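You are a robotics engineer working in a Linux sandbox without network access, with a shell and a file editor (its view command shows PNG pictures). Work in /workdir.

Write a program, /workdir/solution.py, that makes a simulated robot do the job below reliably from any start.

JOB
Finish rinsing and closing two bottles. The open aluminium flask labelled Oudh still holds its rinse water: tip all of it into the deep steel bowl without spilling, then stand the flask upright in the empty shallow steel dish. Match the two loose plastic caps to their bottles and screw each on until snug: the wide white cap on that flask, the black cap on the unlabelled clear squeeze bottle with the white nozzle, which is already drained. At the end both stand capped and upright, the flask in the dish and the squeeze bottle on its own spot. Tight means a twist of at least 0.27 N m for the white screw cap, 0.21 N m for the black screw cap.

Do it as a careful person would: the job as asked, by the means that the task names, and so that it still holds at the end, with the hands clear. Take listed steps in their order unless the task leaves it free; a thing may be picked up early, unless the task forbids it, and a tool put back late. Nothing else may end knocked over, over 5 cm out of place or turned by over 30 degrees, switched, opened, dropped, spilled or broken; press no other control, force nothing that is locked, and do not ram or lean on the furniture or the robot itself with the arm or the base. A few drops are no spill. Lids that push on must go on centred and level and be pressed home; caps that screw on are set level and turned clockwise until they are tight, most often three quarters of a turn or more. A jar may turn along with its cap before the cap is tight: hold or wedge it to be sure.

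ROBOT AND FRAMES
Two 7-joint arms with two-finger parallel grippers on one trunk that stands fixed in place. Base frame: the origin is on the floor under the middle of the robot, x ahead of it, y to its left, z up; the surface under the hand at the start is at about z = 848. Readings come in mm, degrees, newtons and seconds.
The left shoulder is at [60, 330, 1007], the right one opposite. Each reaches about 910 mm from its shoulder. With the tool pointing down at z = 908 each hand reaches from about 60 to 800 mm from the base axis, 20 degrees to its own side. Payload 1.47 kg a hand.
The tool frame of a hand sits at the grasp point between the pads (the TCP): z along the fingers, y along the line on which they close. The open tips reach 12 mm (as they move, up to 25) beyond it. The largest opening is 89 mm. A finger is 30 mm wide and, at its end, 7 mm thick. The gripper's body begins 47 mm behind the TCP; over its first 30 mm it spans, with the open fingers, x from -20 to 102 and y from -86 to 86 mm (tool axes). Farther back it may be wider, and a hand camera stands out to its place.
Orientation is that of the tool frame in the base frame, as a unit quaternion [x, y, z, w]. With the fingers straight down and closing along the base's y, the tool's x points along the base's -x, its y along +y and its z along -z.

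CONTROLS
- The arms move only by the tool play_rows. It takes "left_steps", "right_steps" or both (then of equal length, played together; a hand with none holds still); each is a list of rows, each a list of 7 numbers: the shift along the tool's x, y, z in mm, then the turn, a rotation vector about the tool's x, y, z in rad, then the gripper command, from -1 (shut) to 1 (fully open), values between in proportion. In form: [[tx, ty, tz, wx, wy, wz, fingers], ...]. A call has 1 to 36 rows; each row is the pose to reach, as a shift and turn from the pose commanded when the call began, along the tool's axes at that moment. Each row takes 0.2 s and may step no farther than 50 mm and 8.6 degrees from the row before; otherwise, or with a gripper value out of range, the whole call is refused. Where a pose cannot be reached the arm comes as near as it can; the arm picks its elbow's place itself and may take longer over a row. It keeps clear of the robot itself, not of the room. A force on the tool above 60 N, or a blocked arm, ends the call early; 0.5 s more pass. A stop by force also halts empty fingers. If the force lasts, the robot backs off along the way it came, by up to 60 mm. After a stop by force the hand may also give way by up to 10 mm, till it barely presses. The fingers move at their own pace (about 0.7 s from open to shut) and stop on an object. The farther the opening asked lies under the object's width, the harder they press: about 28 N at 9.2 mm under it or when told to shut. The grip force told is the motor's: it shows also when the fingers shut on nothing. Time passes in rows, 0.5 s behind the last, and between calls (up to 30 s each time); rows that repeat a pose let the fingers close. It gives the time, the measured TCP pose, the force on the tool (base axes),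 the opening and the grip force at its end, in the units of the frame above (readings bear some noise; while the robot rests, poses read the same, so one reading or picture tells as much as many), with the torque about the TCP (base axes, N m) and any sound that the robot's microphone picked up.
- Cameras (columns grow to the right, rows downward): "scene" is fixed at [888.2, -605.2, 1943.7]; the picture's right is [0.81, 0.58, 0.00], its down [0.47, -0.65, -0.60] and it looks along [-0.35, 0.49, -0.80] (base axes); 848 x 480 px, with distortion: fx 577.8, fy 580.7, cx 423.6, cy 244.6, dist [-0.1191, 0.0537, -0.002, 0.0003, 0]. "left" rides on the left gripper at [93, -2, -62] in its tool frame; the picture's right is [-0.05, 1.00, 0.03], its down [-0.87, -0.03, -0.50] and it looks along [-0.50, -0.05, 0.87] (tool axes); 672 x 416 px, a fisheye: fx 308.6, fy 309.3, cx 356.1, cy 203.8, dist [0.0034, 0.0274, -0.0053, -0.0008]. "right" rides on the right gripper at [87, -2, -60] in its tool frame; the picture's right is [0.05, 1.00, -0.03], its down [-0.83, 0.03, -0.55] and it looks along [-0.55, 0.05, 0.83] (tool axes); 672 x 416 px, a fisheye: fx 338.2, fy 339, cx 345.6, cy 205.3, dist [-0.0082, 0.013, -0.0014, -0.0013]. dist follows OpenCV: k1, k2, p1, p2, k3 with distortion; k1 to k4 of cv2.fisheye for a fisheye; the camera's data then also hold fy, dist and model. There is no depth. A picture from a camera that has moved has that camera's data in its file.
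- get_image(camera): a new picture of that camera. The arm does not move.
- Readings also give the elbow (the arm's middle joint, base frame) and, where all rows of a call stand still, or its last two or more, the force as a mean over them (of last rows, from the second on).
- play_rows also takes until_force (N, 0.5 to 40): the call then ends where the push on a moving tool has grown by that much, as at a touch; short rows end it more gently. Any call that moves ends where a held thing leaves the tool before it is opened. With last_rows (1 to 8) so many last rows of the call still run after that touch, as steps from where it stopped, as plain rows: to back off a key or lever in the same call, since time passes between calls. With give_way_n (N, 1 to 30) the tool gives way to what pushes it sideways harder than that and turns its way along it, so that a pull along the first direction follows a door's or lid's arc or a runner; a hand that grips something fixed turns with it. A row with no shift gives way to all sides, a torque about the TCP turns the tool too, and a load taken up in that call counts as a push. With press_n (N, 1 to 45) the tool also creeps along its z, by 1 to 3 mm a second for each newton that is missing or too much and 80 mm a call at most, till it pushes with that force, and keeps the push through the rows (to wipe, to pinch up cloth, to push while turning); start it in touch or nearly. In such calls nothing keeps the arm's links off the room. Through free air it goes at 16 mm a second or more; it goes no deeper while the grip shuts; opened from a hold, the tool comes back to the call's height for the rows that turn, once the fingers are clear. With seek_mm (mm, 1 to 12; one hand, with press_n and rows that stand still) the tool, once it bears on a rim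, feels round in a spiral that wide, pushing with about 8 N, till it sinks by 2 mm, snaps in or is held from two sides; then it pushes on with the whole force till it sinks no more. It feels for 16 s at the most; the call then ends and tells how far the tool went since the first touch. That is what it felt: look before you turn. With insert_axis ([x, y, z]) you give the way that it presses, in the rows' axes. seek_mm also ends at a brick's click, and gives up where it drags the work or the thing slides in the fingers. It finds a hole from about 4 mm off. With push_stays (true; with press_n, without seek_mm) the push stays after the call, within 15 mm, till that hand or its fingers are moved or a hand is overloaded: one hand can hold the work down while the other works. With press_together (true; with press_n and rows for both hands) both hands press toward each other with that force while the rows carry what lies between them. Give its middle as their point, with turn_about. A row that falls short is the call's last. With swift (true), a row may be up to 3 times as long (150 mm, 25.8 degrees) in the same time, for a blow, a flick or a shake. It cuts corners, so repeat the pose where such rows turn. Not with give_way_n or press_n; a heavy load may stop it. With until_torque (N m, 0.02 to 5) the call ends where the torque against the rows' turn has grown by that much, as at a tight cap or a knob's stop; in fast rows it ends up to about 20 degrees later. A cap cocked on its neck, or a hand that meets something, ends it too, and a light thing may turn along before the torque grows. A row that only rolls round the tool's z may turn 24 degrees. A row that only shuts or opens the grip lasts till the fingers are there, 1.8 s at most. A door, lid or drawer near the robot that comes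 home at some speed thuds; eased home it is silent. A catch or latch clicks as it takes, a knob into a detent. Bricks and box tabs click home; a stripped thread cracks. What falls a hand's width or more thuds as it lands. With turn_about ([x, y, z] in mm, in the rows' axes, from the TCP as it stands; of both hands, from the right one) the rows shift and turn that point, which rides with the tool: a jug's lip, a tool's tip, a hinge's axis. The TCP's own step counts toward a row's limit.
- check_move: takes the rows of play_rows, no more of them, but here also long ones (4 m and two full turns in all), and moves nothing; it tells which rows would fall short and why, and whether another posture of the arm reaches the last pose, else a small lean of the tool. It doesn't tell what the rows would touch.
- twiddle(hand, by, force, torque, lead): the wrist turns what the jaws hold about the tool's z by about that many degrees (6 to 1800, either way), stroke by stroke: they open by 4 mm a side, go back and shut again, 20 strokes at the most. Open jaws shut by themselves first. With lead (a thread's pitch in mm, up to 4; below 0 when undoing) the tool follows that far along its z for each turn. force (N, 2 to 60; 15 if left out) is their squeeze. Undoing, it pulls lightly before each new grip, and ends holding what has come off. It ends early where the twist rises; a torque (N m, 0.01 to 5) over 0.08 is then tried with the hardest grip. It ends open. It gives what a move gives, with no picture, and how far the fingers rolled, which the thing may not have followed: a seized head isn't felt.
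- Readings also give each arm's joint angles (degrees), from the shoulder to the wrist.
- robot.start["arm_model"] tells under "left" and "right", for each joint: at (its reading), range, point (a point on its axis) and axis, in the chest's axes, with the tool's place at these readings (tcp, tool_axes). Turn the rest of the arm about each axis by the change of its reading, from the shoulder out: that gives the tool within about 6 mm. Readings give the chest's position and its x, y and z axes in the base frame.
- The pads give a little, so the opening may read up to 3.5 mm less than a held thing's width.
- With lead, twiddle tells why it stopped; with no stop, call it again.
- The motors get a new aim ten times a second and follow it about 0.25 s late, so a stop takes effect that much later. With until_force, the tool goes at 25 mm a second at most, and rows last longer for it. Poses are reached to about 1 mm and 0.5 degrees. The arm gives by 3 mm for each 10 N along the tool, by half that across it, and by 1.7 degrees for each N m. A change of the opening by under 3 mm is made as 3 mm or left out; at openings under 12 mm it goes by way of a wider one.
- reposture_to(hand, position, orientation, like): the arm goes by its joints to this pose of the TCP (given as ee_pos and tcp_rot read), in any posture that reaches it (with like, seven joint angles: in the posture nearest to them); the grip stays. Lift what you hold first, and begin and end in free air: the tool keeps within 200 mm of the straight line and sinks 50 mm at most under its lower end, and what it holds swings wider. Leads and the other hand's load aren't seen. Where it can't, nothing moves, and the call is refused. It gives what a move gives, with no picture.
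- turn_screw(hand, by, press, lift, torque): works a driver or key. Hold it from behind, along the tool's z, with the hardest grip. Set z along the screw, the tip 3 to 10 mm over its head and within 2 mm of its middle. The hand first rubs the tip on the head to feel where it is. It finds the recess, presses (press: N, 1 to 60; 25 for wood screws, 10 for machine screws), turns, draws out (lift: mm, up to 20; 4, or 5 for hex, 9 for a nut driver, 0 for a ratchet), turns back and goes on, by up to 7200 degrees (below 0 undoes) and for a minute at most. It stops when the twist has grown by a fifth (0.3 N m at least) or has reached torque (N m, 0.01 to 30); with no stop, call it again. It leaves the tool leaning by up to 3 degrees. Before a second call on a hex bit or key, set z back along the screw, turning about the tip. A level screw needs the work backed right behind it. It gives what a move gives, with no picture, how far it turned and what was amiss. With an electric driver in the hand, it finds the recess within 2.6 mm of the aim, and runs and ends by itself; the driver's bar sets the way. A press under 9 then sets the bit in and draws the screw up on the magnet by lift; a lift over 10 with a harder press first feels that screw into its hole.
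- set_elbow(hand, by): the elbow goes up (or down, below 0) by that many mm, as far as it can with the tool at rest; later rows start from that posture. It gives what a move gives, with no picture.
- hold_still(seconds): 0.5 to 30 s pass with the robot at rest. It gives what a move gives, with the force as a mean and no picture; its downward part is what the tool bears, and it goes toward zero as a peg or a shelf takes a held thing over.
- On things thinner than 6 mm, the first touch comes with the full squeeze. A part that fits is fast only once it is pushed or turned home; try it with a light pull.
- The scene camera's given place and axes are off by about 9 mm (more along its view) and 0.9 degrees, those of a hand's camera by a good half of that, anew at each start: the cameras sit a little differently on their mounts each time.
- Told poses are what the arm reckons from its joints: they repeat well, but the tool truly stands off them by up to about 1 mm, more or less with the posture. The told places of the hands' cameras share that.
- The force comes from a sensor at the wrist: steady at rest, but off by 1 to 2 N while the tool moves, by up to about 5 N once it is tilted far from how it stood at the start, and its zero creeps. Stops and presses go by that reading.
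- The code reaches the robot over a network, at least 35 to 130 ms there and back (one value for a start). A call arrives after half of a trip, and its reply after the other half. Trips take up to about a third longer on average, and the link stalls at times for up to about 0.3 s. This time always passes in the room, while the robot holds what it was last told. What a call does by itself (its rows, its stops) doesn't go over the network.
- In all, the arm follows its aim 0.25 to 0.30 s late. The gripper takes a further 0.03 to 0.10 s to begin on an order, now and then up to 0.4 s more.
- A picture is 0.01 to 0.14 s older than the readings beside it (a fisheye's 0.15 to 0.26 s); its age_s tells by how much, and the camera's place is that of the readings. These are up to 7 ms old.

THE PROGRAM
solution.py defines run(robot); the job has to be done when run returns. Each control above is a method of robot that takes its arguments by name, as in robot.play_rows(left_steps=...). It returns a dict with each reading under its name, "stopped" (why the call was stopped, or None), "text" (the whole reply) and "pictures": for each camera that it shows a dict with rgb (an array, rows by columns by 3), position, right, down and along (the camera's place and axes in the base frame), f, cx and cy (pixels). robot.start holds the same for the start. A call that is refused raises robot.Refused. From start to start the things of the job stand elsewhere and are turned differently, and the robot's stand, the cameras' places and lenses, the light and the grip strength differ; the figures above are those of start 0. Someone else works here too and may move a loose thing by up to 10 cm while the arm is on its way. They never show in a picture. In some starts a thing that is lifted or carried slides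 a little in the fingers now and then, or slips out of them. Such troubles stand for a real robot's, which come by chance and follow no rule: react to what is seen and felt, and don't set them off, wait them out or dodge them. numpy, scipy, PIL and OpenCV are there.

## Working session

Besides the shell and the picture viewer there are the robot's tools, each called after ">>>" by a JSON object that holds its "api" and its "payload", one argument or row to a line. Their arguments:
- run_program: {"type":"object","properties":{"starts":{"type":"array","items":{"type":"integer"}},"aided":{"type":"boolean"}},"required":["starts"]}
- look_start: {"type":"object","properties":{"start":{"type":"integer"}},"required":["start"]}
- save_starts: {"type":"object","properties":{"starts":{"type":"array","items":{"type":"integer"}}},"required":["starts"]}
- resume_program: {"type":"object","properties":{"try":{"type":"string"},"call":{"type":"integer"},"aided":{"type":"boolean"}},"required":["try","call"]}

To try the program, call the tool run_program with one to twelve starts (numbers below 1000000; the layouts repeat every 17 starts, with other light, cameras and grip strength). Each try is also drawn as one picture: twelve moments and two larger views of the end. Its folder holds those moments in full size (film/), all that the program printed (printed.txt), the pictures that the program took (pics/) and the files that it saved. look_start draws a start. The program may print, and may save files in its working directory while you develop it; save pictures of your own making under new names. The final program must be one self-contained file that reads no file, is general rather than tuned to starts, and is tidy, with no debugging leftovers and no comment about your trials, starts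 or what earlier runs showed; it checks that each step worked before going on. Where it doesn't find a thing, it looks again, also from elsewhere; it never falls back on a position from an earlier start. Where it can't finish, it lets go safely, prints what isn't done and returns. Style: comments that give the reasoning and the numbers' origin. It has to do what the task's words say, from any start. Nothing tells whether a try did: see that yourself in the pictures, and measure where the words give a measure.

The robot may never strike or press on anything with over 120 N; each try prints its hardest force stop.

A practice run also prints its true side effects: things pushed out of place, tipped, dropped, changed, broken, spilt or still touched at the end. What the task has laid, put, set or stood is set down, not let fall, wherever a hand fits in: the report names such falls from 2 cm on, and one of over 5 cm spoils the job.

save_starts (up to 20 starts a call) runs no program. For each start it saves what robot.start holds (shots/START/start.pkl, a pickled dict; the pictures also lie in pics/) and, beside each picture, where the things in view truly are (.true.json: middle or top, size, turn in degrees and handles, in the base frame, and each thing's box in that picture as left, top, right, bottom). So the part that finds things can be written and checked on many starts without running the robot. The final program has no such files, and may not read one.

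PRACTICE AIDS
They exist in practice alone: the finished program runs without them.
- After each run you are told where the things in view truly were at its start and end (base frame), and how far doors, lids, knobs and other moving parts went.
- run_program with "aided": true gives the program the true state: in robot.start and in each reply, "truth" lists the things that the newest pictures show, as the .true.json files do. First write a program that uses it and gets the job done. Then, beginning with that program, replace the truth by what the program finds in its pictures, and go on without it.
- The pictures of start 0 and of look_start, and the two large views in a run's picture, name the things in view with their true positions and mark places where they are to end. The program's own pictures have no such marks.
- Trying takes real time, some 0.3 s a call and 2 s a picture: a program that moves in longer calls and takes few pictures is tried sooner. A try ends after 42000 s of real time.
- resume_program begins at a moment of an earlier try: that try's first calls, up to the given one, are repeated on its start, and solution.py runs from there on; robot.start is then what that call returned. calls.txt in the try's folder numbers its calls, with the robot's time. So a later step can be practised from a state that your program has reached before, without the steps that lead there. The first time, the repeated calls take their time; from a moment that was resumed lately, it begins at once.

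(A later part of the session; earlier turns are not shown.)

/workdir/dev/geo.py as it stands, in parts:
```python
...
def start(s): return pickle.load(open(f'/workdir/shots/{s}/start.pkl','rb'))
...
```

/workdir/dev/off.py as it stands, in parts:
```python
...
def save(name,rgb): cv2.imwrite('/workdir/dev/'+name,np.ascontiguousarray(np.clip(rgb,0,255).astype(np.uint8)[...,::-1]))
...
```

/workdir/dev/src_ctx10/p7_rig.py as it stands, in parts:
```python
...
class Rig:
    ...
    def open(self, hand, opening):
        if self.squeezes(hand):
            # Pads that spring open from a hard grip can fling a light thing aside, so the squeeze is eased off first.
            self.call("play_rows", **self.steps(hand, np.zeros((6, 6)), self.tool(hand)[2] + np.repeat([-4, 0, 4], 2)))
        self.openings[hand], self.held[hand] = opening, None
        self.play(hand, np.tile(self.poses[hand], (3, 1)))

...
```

View /workdir/runs/055_start159/film.png

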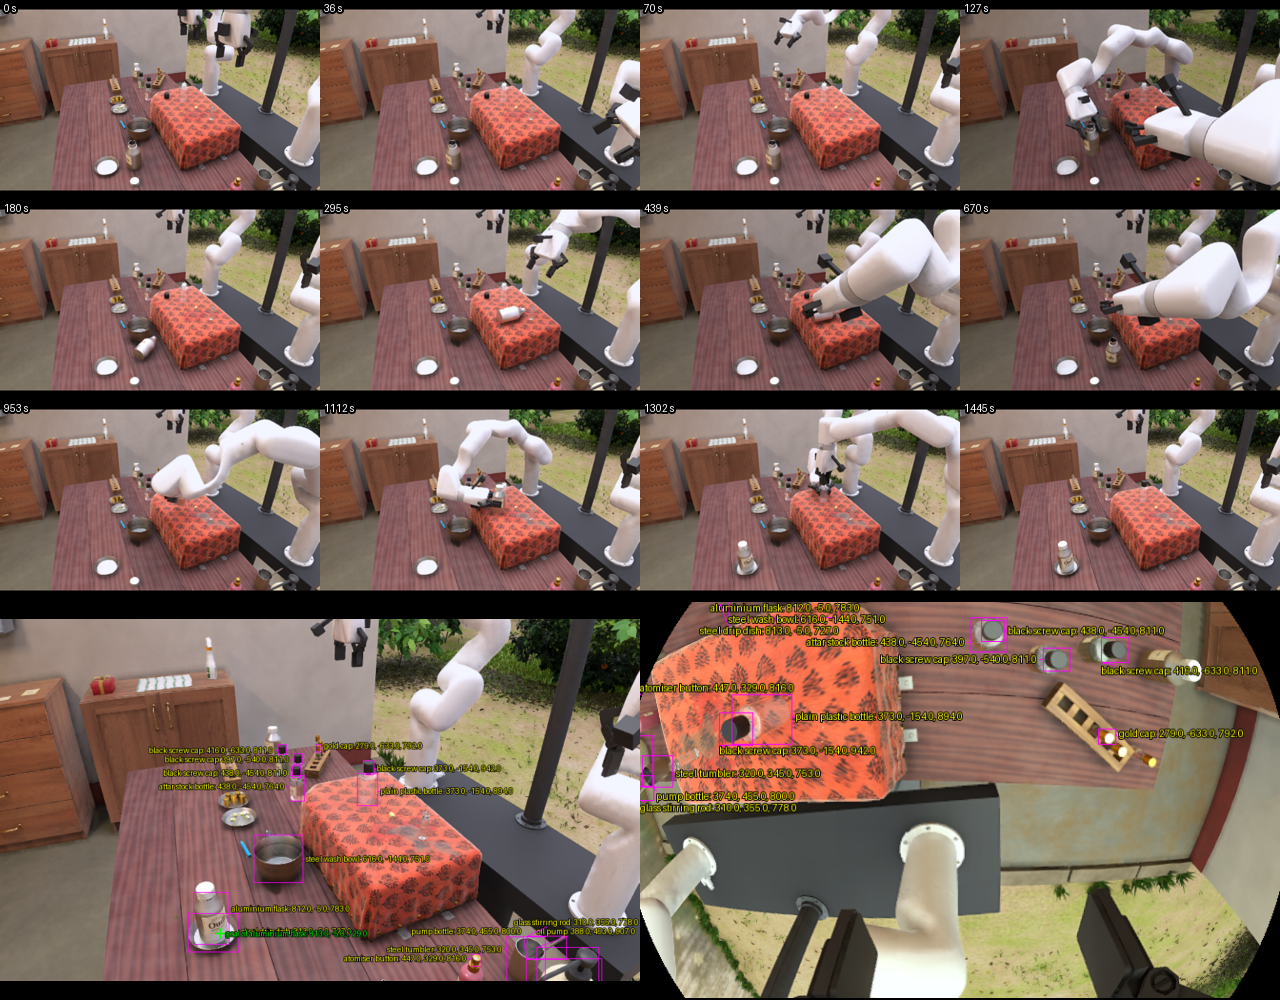

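```bash
cd /workdir; cp solution.py dev/solution_final_055.py; ls runs/055_start159/pics | grep png | tr '\n' ' '; echo; sed -n 36,330p runs/055_start159/calls.txt | awk '{printf "%s:%s:%s ", $1,$2,substr($4,1,4)}'
```

```text
000_left.png 000_right.png 000_scene.png 002_left.png 004_right.png 009_left.png 013_left.png 017_left.png 020_left.png 024_left.png 028_left.png 031_left.png 035_left.png 040_right.png 044_right.png 047_right.png 051_right.png 055_right.png 059_right.png 062_right.png 066_right.png 075_right.png 080_left.png 084_right.png 094_left.png 096_right.png 099_left.png 103_left.png 106_left.png 109_left.png 113_left.png 117_left.png 120_left.png 123_left.png 128_right.png 131_right.png 135_right.png 138_right.png 141_right.png 145_right.png 148_right.png 151_right.png 158_right.png 172_left.png 174_right.png 177_left.png 181_left.png 184_left.png 187_left.png 190_left.png 194_left.png 197_left.png 200_left.png 204_right.png 208_right.png 211_right.png 214_right.png 217_right.png 221_right.png 224_right.png 227_right.png 234_right.png 244_left.png 246_right.png 249_left.png 252_left.png 255_left.png 258_left.png 261_left.png 265_left.png 268_left.png 271_left.png 275_right.png 278_right.png 281_right.png 285_right.png 288_right.png 291_right.png 294_right.png 297_right.png 304_left.png 318_left.png 320_right.png 323_left.png 326_left.png 330_left.png 333_left.png 336_left.png 339_left.png 342_left.png 345_left.png 349_right.png 353_right.png 356_right.png 359_right.png 362_right.png 365_right.png 368_right.png 371_right.png 379_right.png 383_left.png 391_left.png 393_right.png 397_left.png 400_left.png 403_left.png 406_left.png 409_left.png 412_left.png 415_left.png 418_left.png 422_right.png 426_right.png 429_right.png 432_right.png 435_right.png 438_right.png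 441_right.png 444_right.png 452_left.png 456_right.png 459_left.png 462_left.png 465_left.png 467_right.png 477_left.png 480_left.png 483_left.png 485_right.png 492_left.png 501_left.png 506_left.png 510_left.png 517_left.png 524_right.png 531_left.png 540_left.png 543_left.png 546_left.png 549_left.png 597_right.png 605_left.png 610_left.png 613_left.png 615_right.png 623_left.png 631_right.png 639_right.png 642_right.png 650_right.png 658_right.png 665_left.png 673_left.png 676_left.png 741_right.png 746_right.png 750_right.png 
36:47.8:get_ 37:50.7:repo 38:51.7:hold 39:51.8:get_ 40:53.7:repo 41:54.8:hold 42:54.8:get_ 43:57.7:repo 44:58.8:hold 45:58.8:get_ 46:63.5:repo 47:64.5:hold 48:64.5:get_ 49:67.0:repo 50:68.0:hold 51:68.1:get_ 52:70.3:repo 53:71.4:hold 54:71.4:get_ 55:73.6:repo 56:106.3:repo 57:108.8:repo 58:110.0:play 59:112.6:play 60:113.7:hold 61:113.7:get_ 62:120.1:play 63:121.7:play 64:122.8:hold 65:122.8:get_ 66:127.1:play 67:128.1:hold 68:128.2:get_ 69:131.4:play 70:134.1:repo 71:135.3:play 72:140.5:play 73:143.1:repo 74:144.4:play 75:145.5:hold 76:145.6:get_ 77:146.6:hold 78:146.7:get_ 79:148.9:repo 80:150.0:hold 81:150.0:get_ 82:153.7:repo 83:154.7:hold 84:154.8:get_ 85:157.0:repo 86:158.0:hold 87:158.1:get_ 88:160.7:repo 89:161.7:hold 90:161.8:get_ 91:164.8:repo 92:165.9:hold 93:165.9:get_ 94:170.4:repo 95:171.5:hold 96:171.5:get_ 97:173.8:repo 98:174.9:hold 99:174.9:get_ 100:177.1:repo 101:178.1:hold 102:178.2:get_ 103:180.5:repo 104:182.7:repo 105:183.7:hold 106:183.8:get_ 107:187.4:repo 108:188.5:hold 109:188.6:get_ 110:190.8:repo 111:192.0:hold 112:192.0:get_ 113:194.6:repo 114:195.7:hold 115:195.7:get_ 116:198.8:repo 117:199.8:hold 118:199.8:get_ 119:204.4:repo 120:205.4:hold 121:205.5:get_ 122:207.8:repo 123:208.8:hold 124:208.9:get_ 125:211.0:repo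 126:212.0:hold 127:212.1:get_ 128:214.3:repo 129:247.3:repo 130:248.5:play 131:251.5:play 132:252.6:hold 133:252.6:get_ 134:257.0:play 135:258.6:play 136:263.0:play 137:267.0:play 138:270.7:play 139:275.4:play 140:277.8:play 141:279.0:play 142:283.4:play 143:286.1:repo 144:287.2:hold 145:287.2:get_ 146:288.3:hold 147:288.4:get_ 148:290.3:repo 149:291.4:hold 150:291.4:get_ 151:295.2:repo 152:296.2:hold 153:296.2:get_ 154:300.0:repo 155:301.1:hold 156:301.1:get_ 157:303.8:repo 158:304.8:hold 159:304.9:get_ 160:307.6:repo 161:308.6:hold 162:308.7:get_ 163:313.3:repo 164:314.4:hold 165:314.4:get_ 166:316.9:repo 167:317.9:hold 168:318.1:get_ 169:320.4:repo 170:321.4:hold 171:321.4:get_ 172:323.4:repo 173:326.1:repo 174:327.1:hold 175:327.2:get_ 176:330.9:repo 177:332.0:hold 178:332.0:get_ 179:335.7:repo 180:336.8:hold 181:336.8:get_ 182:339.5:repo 183:340.6:hold 184:340.6:get_ 185:343.3:repo 186:344.3:hold 187:344.4:get_ 188:349.1:repo 189:350.2:hold 190:350.2:get_ 191:352.7:repo 192:353.8:hold 193:353.9:get_ 194:356.9:repo 195:358.0:hold 196:358.0:get_ 197:360.1:repo 198:393.3:repo 199:394.5:play 200:396.5:play 201:397.6:hold 202:397.6:get_ 203:401.2:play 204:402.8:play 205:404.4:play 206:405.6:play 207:408.8:play 208:411.8:repo 209:413.4:play 210:414.4:hold 211:414.4:get_ 212:415.5:hold 213:415.6:get_ 214:417.8:repo 215:418.9:hold 216:418.9:get_ 217:422.6:repo 218:423.6:hold 219:423.7:get_ 220:425.9:repo 221:427.0:hold 222:427.0:get_ 223:429.6:repo 224:430.7:hold 225:430.7:get_ 226:433.8:repo 227:434.8:hold 228:434.9:get_ 229:439.4:repo 230:440.5:hold 231:440.6:get_ 232:442.9:repo 233:443.9:hold 234:444.0:get_ 235:446.1:repo 236:447.1:hold 237:447.2:get_ 238:449.5:repo 239:451.9:repo 240:452.9:hold 241:452.9:get_ 242:456.6:repo 243:457.7:hold 244:457.7:get_ 245:459.9:repo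 246:461.0:hold 247:461.0:get_ 248:463.8:repo 249:464.9:hold 250:464.9:get_ 251:468.0:repo 252:469.0:hold 253:469.1:get_ 254:473.6:repo 255:474.6:hold 256:474.7:get_ 257:477.0:repo 258:478.0:hold 259:478.1:get_ 260:480.4:repo 261:481.4:hold 262:481.5:get_ 263:483.7:repo 264:516.9:repo 265:518.2:play 266:520.2:play 267:521.2:hold 268:521.3:get_ 269:524.9:play 270:526.5:play 271:529.6:play 272:534.2:play 273:538.8:play 274:548.7:play 275:552.9:play 276:555.3:play 277:556.9:play 278:562.9:play 279:565.6:repo 280:566.6:hold 281:566.6:get_ 282:567.7:hold 283:567.8:get_ 284:569.7:repo 285:570.8:hold 286:570.8:get_ 287:574.5:repo 288:575.6:hold 289:575.6:get_ 290:579.3:repo 291:580.4:hold 292:580.4:get_ 293:583.1:repo 294:584.1:hold 295:584.2:get_ 296:586.8:repo 297:587.9:hold 298:587.9:get_ 299:592.5:repo 300:593.6:hold 301:593.7:get_ 302:596.1:repo 303:597.2:hold 304:597.2:get_ 305:599.5:repo 306:600.5:hold 307:600.6:get_ 308:602.5:repo 309:604.4:repo 310:605.5:hold 311:605.5:get_ 312:609.3:repo 313:610.3:hold 314:610.4:get_ 315:614.0:repo 316:615.1:hold 317:615.1:get_ 318:617.8:repo 319:618.9:hold 320:618.9:get_ 321:621.6:repo 322:622.6:hold 323:622.7:get_ 324:627.3:repo 325:628.3:hold 326:628.4:get_ 327:630.9:repo 328:631.9:hold 329:632.0:get_ 330:634.2:repo 
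```

```bash
cd /workdir && cat > /tmp/mont.py <<'EOF'
import sys
from PIL import Image
d=sys.argv[1]; fs=sys.argv[3:]
W,H=672,416
M=Image.new('RGB',(W*2,H*((len(fs)+1)//2)))
for i,f in enumerate(fs): M.paste(Image.open(f'{d}/{f}.png'),((i%2)*W,(i//2)*H))
M.save(sys.argv[2])
EOF
python3 /tmp/mont.py runs/055_start159/pics /tmp/a.png 075_right 080_left 084_right 094_left 096_right ../film/03_127s; python3 /tmp/mont.py runs/055_start159/pics /tmp/b.png 158_right 234_right 304_left 379_right 383_left 391_left; sed -n 330,420p runs/055_start159/calls.txt | awk '{printf "%s:%s:%s ", $1,$2,substr($4,1,4)}'
```

```text
330:634.2:repo 331:635.3:hold 332:635.3:get_ 333:637.2:repo 334:669.9:repo 335:672.5:repo 336:673.7:play 337:676.3:play 338:677.4:hold 339:677.4:get_ 340:683.8:play 341:685.4:play 342:686.4:hold 343:686.5:get_ 344:690.0:play 345:692.6:repo 346:694.0:play 347:698.6:play 348:701.3:repo 349:702.7:play 350:703.7:hold 351:703.8:get_ 352:704.8:hold 353:704.9:get_ 354:707.1:repo 355:708.2:hold 356:708.2:get_ 357:711.9:repo 358:712.9:hold 359:713.0:get_ 360:715.2:repo 361:716.2:hold 362:716.3:get_ 363:718.9:repo 364:719.9:hold 365:720.0:get_ 366:723.0:repo 367:724.0:hold 368:724.1:get_ 369:728.6:repo 370:729.7:hold 371:729.9:get_ 372:732.2:repo 373:733.3:hold 374:733.3:get_ 375:735.4:repo 376:736.5:hold 377:736.5:get_ 378:738.8:repo 379:741.1:repo 380:742.2:hold 381:742.2:get_ 382:745.9:repo 383:747.0:hold 384:747.0:get_ 385:749.2:repo 386:750.3:hold 387:750.3:get_ 388:752.9:repo 389:754.0:hold 390:754.0:get_ 391:757.0:repo 392:758.1:hold 393:758.1:get_ 394:762.7:repo 395:763.7:hold 396:763.8:get_ 397:766.0:repo 398:767.1:hold 399:767.2:get_ 400:769.3:repo 401:770.3:hold 402:770.4:get_ 403:772.6:repo 404:805.3:repo 405:807.8:repo 406:809.0:play 407:811.4:play 408:812.4:hold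 409:812.5:get_ 410:818.9:play 411:820.5:play 412:821.5:hold 413:821.6:get_ 414:825.8:play 415:826.9:hold 416:826.9:get_ 417:829.5:play 418:830.5:hold 419:830.6:get_ 420:834.5:play 
```

View /tmp/a.png

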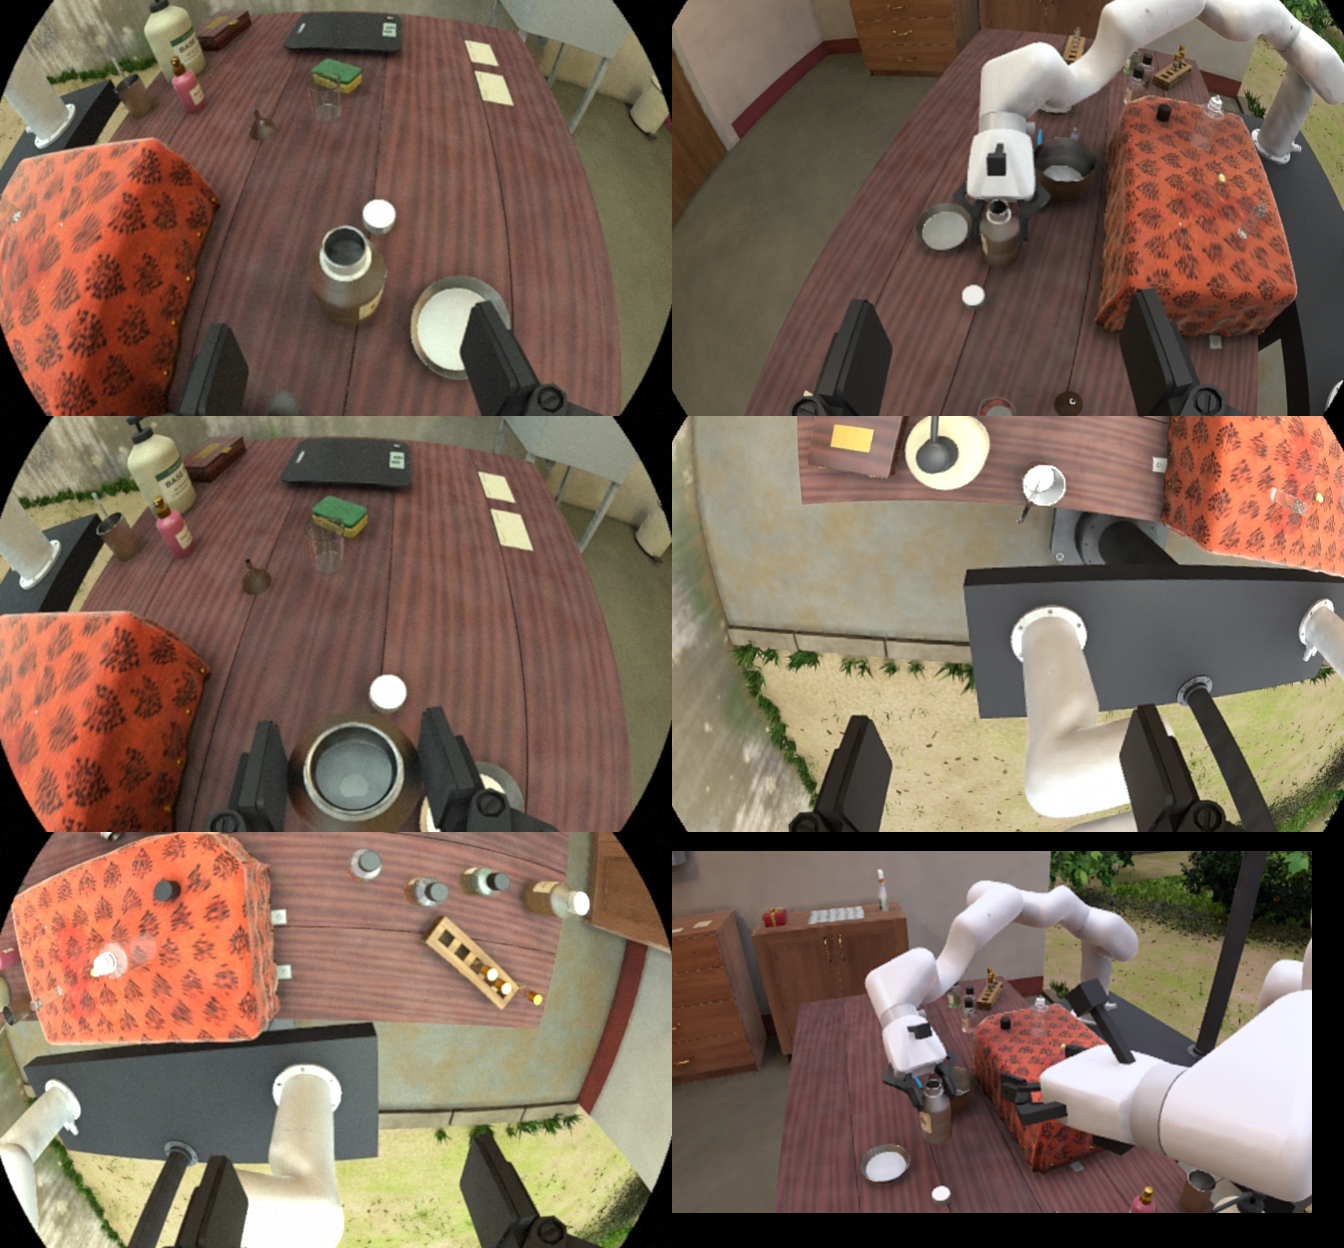

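View /tmp/b.png

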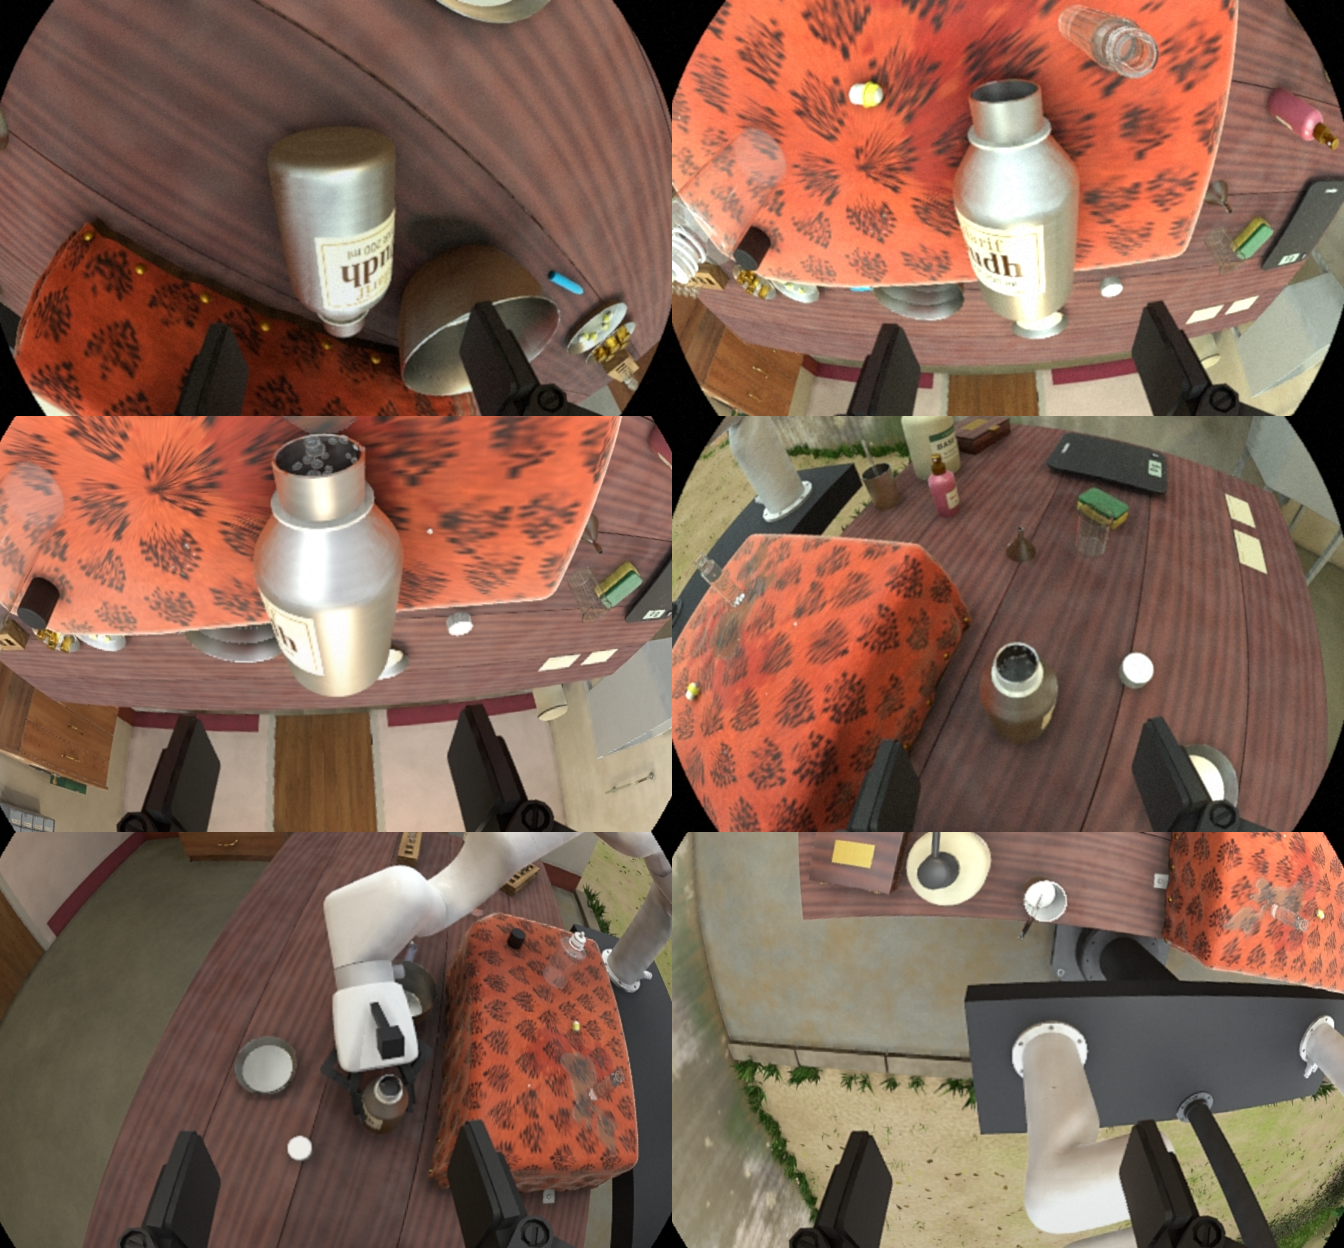

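```bash
cd /workdir && cat > dev/probe159a.py <<'EOF'
def run(robot):
    print(robot.start["text"][:1500])
    for t in robot.start.get("truth", []):
        if "flask" in t["name"]: print(t)
    for c in ("left", "right", "scene"):
        for t in robot.get_image(camera=c).get("truth", []):
            if "flask" in t["name"]: print(c, t)
EOF
cp dev/probe159a.py solution.py; sed -n '/def stand_up/,/def turn_over/p' dev/solution_final_055.py; sed -n '/    def carry(self, ways/,/def lower/p' dev/solution_final_055.py;  sed -n '/    def righting/,/def closing_here/p' dev/solution_final_055.py; grep -l "does not hold the flask" runs/*/printed.txt; grep -c "does not hold" runs/*/printed.txt | grep -v ":0"
```

```text
    def stand_up(self, name):
        """Stand a fallen thing up, or at least lay it where that can be done."""
        rig, planner = self.rig, self.planner()
        choices = [(way, spot) for spot in planner.free_spots(name, 3) for way in planner.righting(name, spot)]
        way, spot = self.best(sorted(choices, key=lambda choice: choice[0].cost), f"stand the {name} up")
        self.take(way, name)
        rig.move(way.hand, way.leg("lift"), CAREFUL)
        rig.move(way.hand, way.leg("cross"), CAREFUL)
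        if not self.touch_down(way.hand, way.leg("lower")[-1], 25):
            raise Trouble(f"the {name} does not come to rest")
        rig.open(way.hand, opening_for(name))
        rig.move(way.hand, way.leg("leave"), CAREFUL)
        self.park()

    def turn_over(self, cap):
    def carry(self, ways, name, foot, clearance, count=30):
        """Lift a thing and take it upright to at least this far over a foot; lower and less turned is better."""
        width = KINDS[name].width

        def lifts(way):
            aloft = min(self.terrain.ground(way.foot()), 35)
            # A thing that has tilted in the fingers is set upright again, as far as the hand has room for that.
            for rise, tilt in itertools.product((35, 75, 120, 170, 230), {0, way.pose[TILT] / 2, way.pose[TILT]}):
                top = shifted(way.pose, (rise - aloft) * UP)
                top[TILT] = tilt
                yield between(way.pose, top, 2), rise / 400 + abs(tilt) / 5

        def crossings(way):
            for change in range(-120, 121, 15):
                poses = between(way.pose, way.holding_at(foot + clearance * UP, change), 8)
                # What height is still missing is gained in the first five eighths of the way.
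                poses[:, 2] = way.pose[2] + max(poses[-1, 2] - way.pose[2], 0) * np.minimum(np.arange(1, 9) / 5, 1)
                yield poses, ((change + self.bottle_turn) / 18) ** 2 if name == "bottle" else abs(change) / 500

        lifted = self.extend(cheapest(ways, count), "lift", lifts, width, skip=[name])
        return self.extend(lifted, "cross", crossings, width, load=name)

    def lower(self, ways, name, foot, skip=()):
    def righting(self, name, spot):
        """Ways to lift a fallen thing, give it a quarter turn about the line on which the jaws close, and set it on a spot.

        Where it lies too tight for the grip that this needs, it is laid on the spot as it is.
        """
        top, width = self.fallen[name], KINDS[name].width
        pitches = BACK_PITCHES if name in CAP_OF else (BACK_PITCHES[0], *TOP_PITCHES[1::2], SIDE_PITCHES[0])

        def lifts(way):
            return [(between(way.pose, shifted(way.pose, rise * UP), 3), rise / 400) for rise in (80, 150, 230)]

        def crossings(way):
            for change, quarter in itertools.product(range(-180, 181, 36), (-90, 0, 90)):
                last = pose_at((*spot[:2], way.pose[2]), way.pose[AZIMUTH] + change, way.pose[PITCH] + quarter)
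                if BACK_PITCHES[0] <= last[PITCH] <= max(SIDE_PITCHES if name in CAP_OF else pitches):
                    # Of a cap, either end may come up.
                    rise = way.carried(top, last)[2]
                    yield between(way.pose, last, 10), 7 * (1 - (rise if name in CAP_OF else abs(rise))) + abs(change) / 500

        # A cap that is as tall as it is wide can also be taken by its ends, should it have rolled against something.
        by_ends = abs(KINDS[name].tiers[-1][1] - width) < 2
        ways = self.grips(HANDS, name, pitches, bearing(top) + np.arange(0, 360, 90 if by_ends else 180))
        ways = self.extend(one_each(ways, 60), "lift", lifts, width, skip=[name])
        ways = self.extend(ways, "cross", crossings, width, load=name)
        ways = [replace(way, offset=offset_for(name, way.pose[PITCH])) for way in ways[:100]]
        ways = self.leave(self.lower(ways, name, spot), name)
        # What is left on its side has to lie well for the next grip.
        again = [(heading(way.pose[AZIMUTH]), way.cost) for way in self.moved(name, spot).grips(HANDS, name, pitches[:1])]
        for way in ways:
            after = way.carried(top, way.pose)
            way.cost += 0 if after[2] else min([9] + [cost for toward, cost in again if toward @ after > 0.99])
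        return cheapest(ways, 1)

    def closing_here(self, bottle):
runs/018_start12/printed.txt
runs/029_start108/printed.txt
runs/029_start109/printed.txt
runs/031_start2/printed.txt
runs/055_start159/printed.txt
runs/016_start4/printed.txt:2
runs/018_start12/printed.txt:1
runs/028_start106/printed.txt:1
runs/029_start108/printed.txt:1
runs/029_start109/printed.txt:3
runs/031_start1/printed.txt:1
runs/031_start2/printed.txt:2
runs/033_start1/printed.txt:1
runs/051_start138/printed.txt:1
runs/055_start159/printed.txt:3
```

>>> {"api": "resume_program", "payload": {
  "try": "055_start159",
  "call": 69,
  "aided": true
}}

```text
start 159: the program ran to its end; ended at 132 s after 3 calls; force stops 0; side effects: oudh flask tipped; picture: runs/056_start159/film.png
truly, at the start (base frame, mm): aluminium flask middle [706.0, 28.0, 779.0], turned 83.0 degrees; steel wash bowl middle [616.0, -144.0, 751.0], turned -87.0 degrees; steel drip dish middle [813.0, -5.0, 727.0], turned 83.0 degrees; plain plastic bottle middle [373.0, -154.0, 894.0], turned 83.0 degrees; white nozzle middle [373.0, -154.0, 940.0], turned 83.0 degrees; roll-on bottle middle [345.0, 40.0, 881.0], turned 83.0 degrees; black screw cap middle [436.0, -212.0, 861.0], turned 83.0 degrees; roller plug middle [358.0, -62.0, 854.0], turned -51.0 degrees; atomiser button middle [447.0, 329.0, 816.0], slid to -0.0 (shut 0.0, open 6.0); oil pump middle [388.0, 453.0, 907.0], slid to -0.0 (shut 0.0, open 13.0); glass stirring rod middle [310.0, 355.0, 778.0], turned 136.0 degrees
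truly, at the end (base frame, mm): aluminium flask middle [629.0, -26.0, 747.0], turned 122.0 degrees; steel wash bowl middle [616.0, -144.0, 751.0], turned -87.0 degrees; steel drip dish middle [813.0, -5.0, 727.0], turned 83.0 degrees; plain plastic bottle middle [373.0, -154.0, 894.0], turned 83.0 degrees; white screw cap middle [736.0, 115.0, 726.0], turned 83.0 degrees; small glass beaker middle [670.0, 289.0, 747.0], turned 141.0 degrees; small steel funnel middle [580.0, 259.0, 738.0], turned 70.0 degrees; felt pen middle [668.0, -261.0, 722.0], turned -179.0 degrees; atomiser button middle [447.0, 329.0, 816.0], slid to -0.0 (shut 0.0, open 6.0); black screw cap middle [436.0, -212.0, 861.0], turned 83.0 degrees; roller plug middle [358.0, -62.0, 854.0], turned -51.0 degrees; oil pump middle [388.0, 453.0, 907.0], slid to -0.0 (shut 0.0, open 13.0); roll-on bottle middle [345.0, 40.0, 881.0], turned 83.0 degrees; sponge middle [683.0, 368.0, 731.0]; white nozzle middle [373.0, -154.0, 940.0], turned 83.0 degrees; rose water atomiser middle [447.0, 329.0, 761.0], turned 101.0 degrees
truly, parts that move: atomiser button slides from 0 (shut) to 6 (open) mm: -0 at the start, -0 to -0 on the way, -0 at the end; oil pump slides from 0 (shut) to 13 (open) mm: -0 at the start, -0 to -0 on the way, -0 at the end; gift case lid turns from 0 (shut) to 105 (open) degrees: -0 at the start, -0 to -0 on the way, -0 at the end; syringe plunger slides from 0 (shut) to 58 (open) mm: -0 at the start, -0 to -0 on the way, -0 at the end
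time: 131.4
left_ee_pos: [649.8, 290.1, 1097.5]
left_tcp_rot: [0.621, -0.52, 0.449, 0.377]
left_wrist_force: [-0.2, -0.3, 0.0]
left_ft_torque: [0.01, -0.01, 0.03]
left_finger_gap: 88.9
left_gripper_force: 0.1
left_joint angles: [-20.5, 23.2, 1.5, 88.1, 69.2, 91.4, -113.0]
left_elbow: [214.1, 386.0, 1255.9]
right_ee_pos: [707.3, 22.6, 896.0]
right_tcp_rot: [0.599, 0.664, 0.299, -0.333]
right_wrist_force: [2.5, 0.3, -0.4]
right_ft_torque: [0.03, 0.21, 0.28]
right_finger_gap: 42.5
right_gripper_force: 0.0
right_joint angles: [15.1, 55.3, 0.0, 59.0, 58.1, 68.7, -105.1]
right_elbow: [322.1, -259.0, 1129.9]
right joints allow a turn about the tool's z of: [280.0, -70.0]
chest position: [0.1, -0.1, 1006.8]
chest axes: [[1.0, 0.0, 0.0], [0.0, 1.0, 0.0], [0.0, 0.0, 1.0]]
stopped in row 4 (right hand): the held thing left the tool; the commanded pose is now the measured one
{'name': 'aluminium flask', 'centre': [629.0, -26.0, 747.0], 'size': [58.0, 58.0, 123.0], 'yaw': 122.0, 'tilt': 90, 'foot_top_z': [706.0, 788.0]}
left {'name': 'aluminium flask', 'centre': [629.0, -26.0, 747.0], 'size': [58.0, 58.0, 123.0], 'yaw': 122.0, 'tilt': 90, 'foot_top_z': [706.0, 788.0]}
right {'name': 'aluminium flask', 'centre': [629.0, -26.0, 747.0], 'size': [58.0, 58.0, 123.0], 'yaw': 122.0, 'tilt': 90, 'foot_top_z': [706.0, 788.0]}
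scene {'name': 'aluminium flask', 'centre': [629.0, -26.0, 747.0], 'size': [58.0, 58.0, 123.0], 'yaw': 122.0, 'tilt': 90, 'foot_top_z': [706.0, 788.0]}
```

>>> {"api": "resume_program", "payload": {
  "try": "055_start159",
  "call": 67,
  "aided": true
}}

```text
start 159: the program ran to its end; ended at 128 s after 3 calls; force stops 0; side effects: oudh flask is still touched; picture: runs/057_start159/film.png
truly, at the start (base frame, mm): aluminium flask middle [706.0, 28.0, 779.0], turned 83.0 degrees; steel wash bowl middle [616.0, -144.0, 751.0], turned -87.0 degrees; steel drip dish middle [813.0, -5.0, 727.0], turned 83.0 degrees; plain plastic bottle middle [373.0, -154.0, 894.0], turned 83.0 degrees; white nozzle middle [373.0, -154.0, 940.0], turned 83.0 degrees; roll-on bottle middle [345.0, 40.0, 881.0], turned 83.0 degrees; black screw cap middle [436.0, -212.0, 861.0], turned 83.0 degrees; roller plug middle [358.0, -62.0, 854.0], turned -51.0 degrees; atomiser button middle [447.0, 329.0, 816.0], slid to -0.0 (shut 0.0, open 6.0); oil pump middle [388.0, 453.0, 907.0], slid to -0.0 (shut 0.0, open 13.0); glass stirring rod middle [310.0, 355.0, 778.0], turned 136.0 degrees
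truly, at the end (base frame, mm): aluminium flask middle [707.0, 26.0, 857.0], turned 81.0 degrees; steel wash bowl middle [616.0, -144.0, 751.0], turned -87.0 degrees; steel drip dish middle [813.0, -5.0, 727.0], turned 83.0 degrees; plain plastic bottle middle [373.0, -154.0, 894.0], turned 83.0 degrees; white screw cap middle [736.0, 115.0, 726.0], turned 83.0 degrees; small glass beaker middle [670.0, 289.0, 747.0], turned 141.0 degrees; small steel funnel middle [580.0, 259.0, 738.0], turned 70.0 degrees; felt pen middle [668.0, -261.0, 722.0], turned -179.0 degrees; atomiser button middle [447.0, 329.0, 816.0], slid to -0.0 (shut 0.0, open 6.0); black screw cap middle [436.0, -212.0, 861.0], turned 83.0 degrees; roller plug middle [358.0, -62.0, 854.0], turned -51.0 degrees; oil pump middle [388.0, 453.0, 907.0], slid to -0.0 (shut 0.0, open 13.0); roll-on bottle middle [345.0, 40.0, 881.0], turned 83.0 degrees; sponge middle [683.0, 368.0, 731.0]; white nozzle middle [373.0, -154.0, 940.0], turned 83.0 degrees; rose water atomiser middle [447.0, 329.0, 761.0], turned 101.0 degrees
truly, parts that move: atomiser button slides from 0 (shut) to 6 (open) mm: -0 at the start, -0 to -0 on the way, -0 at the end; oil pump slides from 0 (shut) to 13 (open) mm: -0 at the start, -0 to -0 on the way, -0 at the end; gift case lid turns from 0 (shut) to 105 (open) degrees: -0 at the start, -0 to -0 on the way, -0 at the end; syringe plunger slides from 0 (shut) to 58 (open) mm: -0 at the start, -0 to -0 on the way, -0 at the end
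time: 128.1
left_ee_pos: [649.8, 290.1, 1097.5]
left_tcp_rot: [0.621, -0.52, 0.449, 0.377]
left_wrist_force: [-0.2, -0.3, 0.0]
left_mean force: [-0.28, -0.3, 0.03]
left_ft_torque: [0.01, -0.01, 0.03]
left_finger_gap: 88.9
left_gripper_force: 0.1
left_joint angles: [-20.5, 23.2, 1.5, 88.1, 69.2, 91.4, -113.0]
left_elbow: [214.1, 386.1, 1256.0]
right_ee_pos: [707.7, 22.8, 896.7]
right_tcp_rot: [0.587, 0.648, 0.323, -0.361]
right_wrist_force: [2.5, 0.4, -0.8]
right_mean force: [2.54, 0.47, -0.74]
right_ft_torque: [-0.02, 0.18, 0.29]
right_finger_gap: 55.7
right_gripper_force: 28.1
right_joint angles: [13.0, 56.3, 2.0, 59.4, 61.4, 69.6, -107.9]
right_elbow: [325.0, -266.9, 1125.8]
chest position: [0.1, -0.1, 1006.8]
chest axes: [[1.0, 0.0, 0.0], [0.0, 1.0, 0.0], [0.0, 0.0, 1.0]]
{'name': 'aluminium flask', 'centre': [707.0, 26.0, 857.0], 'size': [58.0, 58.0, 123.0], 'yaw': 81.0, 'tilt': 0, 'foot_top_z': [795.0, 918.0]}
left {'name': 'aluminium flask', 'centre': [707.0, 26.0, 857.0], 'size': [58.0, 58.0, 123.0], 'yaw': 81.0, 'tilt': 0, 'foot_top_z': [795.0, 918.0]}
right {'name': 'aluminium flask', 'centre': [707.0, 26.0, 857.0], 'size': [58.0, 58.0, 123.0], 'yaw': 81.0, 'tilt': 0, 'foot_top_z': [795.0, 918.0]}
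scene {'name': 'aluminium flask', 'centre': [707.0, 26.0, 857.0], 'size': [58.0, 58.0, 123.0], 'yaw': 81.0, 'tilt': 0, 'foot_top_z': [795.0, 918.0]}
```

>>> {"api": "resume_program", "payload": {
  "try": "055_start159",
  "call": 64,
  "aided": true
}}

```text
start 159: the program ran to its end; ended at 123 s after 3 calls; force stops 0; side effects: oudh flask is still touched; picture: runs/058_start159/film.png
truly, at the start (base frame, mm): aluminium flask middle [706.0, 28.0, 779.0], turned 83.0 degrees; steel wash bowl middle [616.0, -144.0, 751.0], turned -87.0 degrees; steel drip dish middle [813.0, -5.0, 727.0], turned 83.0 degrees; plain plastic bottle middle [373.0, -154.0, 894.0], turned 83.0 degrees; white nozzle middle [373.0, -154.0, 940.0], turned 83.0 degrees; roll-on bottle middle [345.0, 40.0, 881.0], turned 83.0 degrees; black screw cap middle [436.0, -212.0, 861.0], turned 83.0 degrees; roller plug middle [358.0, -62.0, 854.0], turned -51.0 degrees; atomiser button middle [447.0, 329.0, 816.0], slid to -0.0 (shut 0.0, open 6.0); oil pump middle [388.0, 453.0, 907.0], slid to -0.0 (shut 0.0, open 13.0); glass stirring rod middle [310.0, 355.0, 778.0], turned 136.0 degrees
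truly, at the end (base frame, mm): aluminium flask middle [706.0, 28.0, 780.0], turned 83.0 degrees; steel wash bowl middle [616.0, -144.0, 751.0], turned -87.0 degrees; steel drip dish middle [813.0, -5.0, 727.0], turned 83.0 degrees; plain plastic bottle middle [373.0, -154.0, 894.0], turned 83.0 degrees; white screw cap middle [736.0, 115.0, 726.0], turned 83.0 degrees; small glass beaker middle [670.0, 289.0, 747.0], turned 141.0 degrees; small steel funnel middle [580.0, 259.0, 738.0], turned 70.0 degrees; syringe plunger middle [600.0, -245.0, 727.0], slid to -0.0 (shut 0.0, open 58.0); syringe middle [596.0, -263.0, 727.0], turned 77.0 degrees; atomiser button middle [447.0, 329.0, 816.0], slid to -0.0 (shut 0.0, open 6.0); sponge middle [683.0, 368.0, 731.0]; oil pump middle [388.0, 453.0, 907.0], slid to -0.0 (shut 0.0, open 13.0); roller plug middle [358.0, -62.0, 854.0], turned -51.0 degrees; black screw cap middle [436.0, -212.0, 861.0], turned 83.0 degrees; roll-on bottle middle [345.0, 40.0, 881.0], turned 83.0 degrees; rose water atomiser middle [447.0, 329.0, 761.0], turned 101.0 degrees
truly, parts that move: atomiser button slides from 0 (shut) to 6 (open) mm: -0 at the start, -0 to -0 on the way, -0 at the end; oil pump slides from 0 (shut) to 13 (open) mm: -0 at the start, -0 to -0 on the way, -0 at the end; gift case lid turns from 0 (shut) to 105 (open) degrees: -0 at the start, -0 to -0 on the way, -0 at the end; syringe plunger slides from 0 (shut) to 58 (open) mm: -0 at the start, -0 to -0 on the way, -0 at the end
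time: 122.8
left_ee_pos: [649.8, 290.1, 1097.5]
left_tcp_rot: [0.621, -0.52, 0.449, 0.377]
left_wrist_force: [-0.3, -0.3, 0.1]
left_mean force: [-0.19, -0.26, -0.02]
left_ft_torque: [0.02, -0.01, 0.03]
left_finger_gap: 88.9
left_gripper_force: 0.1
left_joint angles: [-20.5, 23.2, 1.5, 88.1, 69.2, 91.4, -113.0]
left_elbow: [214.1, 386.1, 1256.0]
right_ee_pos: [707.4, 22.5, 776.8]
right_tcp_rot: [0.587, 0.648, 0.323, -0.361]
right_wrist_force: [2.7, 0.9, 1.3]
right_mean force: [2.62, 0.92, 1.22]
right_ft_torque: [-0.02, 0.2, 0.29]
right_finger_gap: 56.1
right_gripper_force: 28.1
right_joint angles: [13.6, 68.9, 1.9, 55.2, 64.5, 65.7, -115.9]
right_elbow: [344.0, -259.9, 1063.8]
chest position: [0.1, -0.1, 1006.8]
chest axes: [[1.0, 0.0, 0.0], [0.0, 1.0, 0.0], [0.0, 0.0, 1.0]]
{'name': 'aluminium flask', 'centre': [706.0, 28.0, 780.0], 'size': [58.0, 58.0, 123.0], 'yaw': 83.0, 'tilt': 0, 'foot_top_z': [718.0, 841.0]}
left {'name': 'aluminium flask', 'centre': [706.0, 28.0, 780.0], 'size': [58.0, 58.0, 123.0], 'yaw': 83.0, 'tilt': 0, 'foot_top_z': [718.0, 841.0]}
right {'name': 'aluminium flask', 'centre': [706.0, 28.0, 780.0], 'size': [58.0, 58.0, 123.0], 'yaw': 83.0, 'tilt': 0, 'foot_top_z': [718.0, 841.0]}
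scene {'name': 'aluminium flask', 'centre': [706.0, 28.0, 780.0], 'size': [58.0, 58.0, 123.0], 'yaw': 83.0, 'tilt': 0, 'foot_top_z': [718.0, 841.0]}
```

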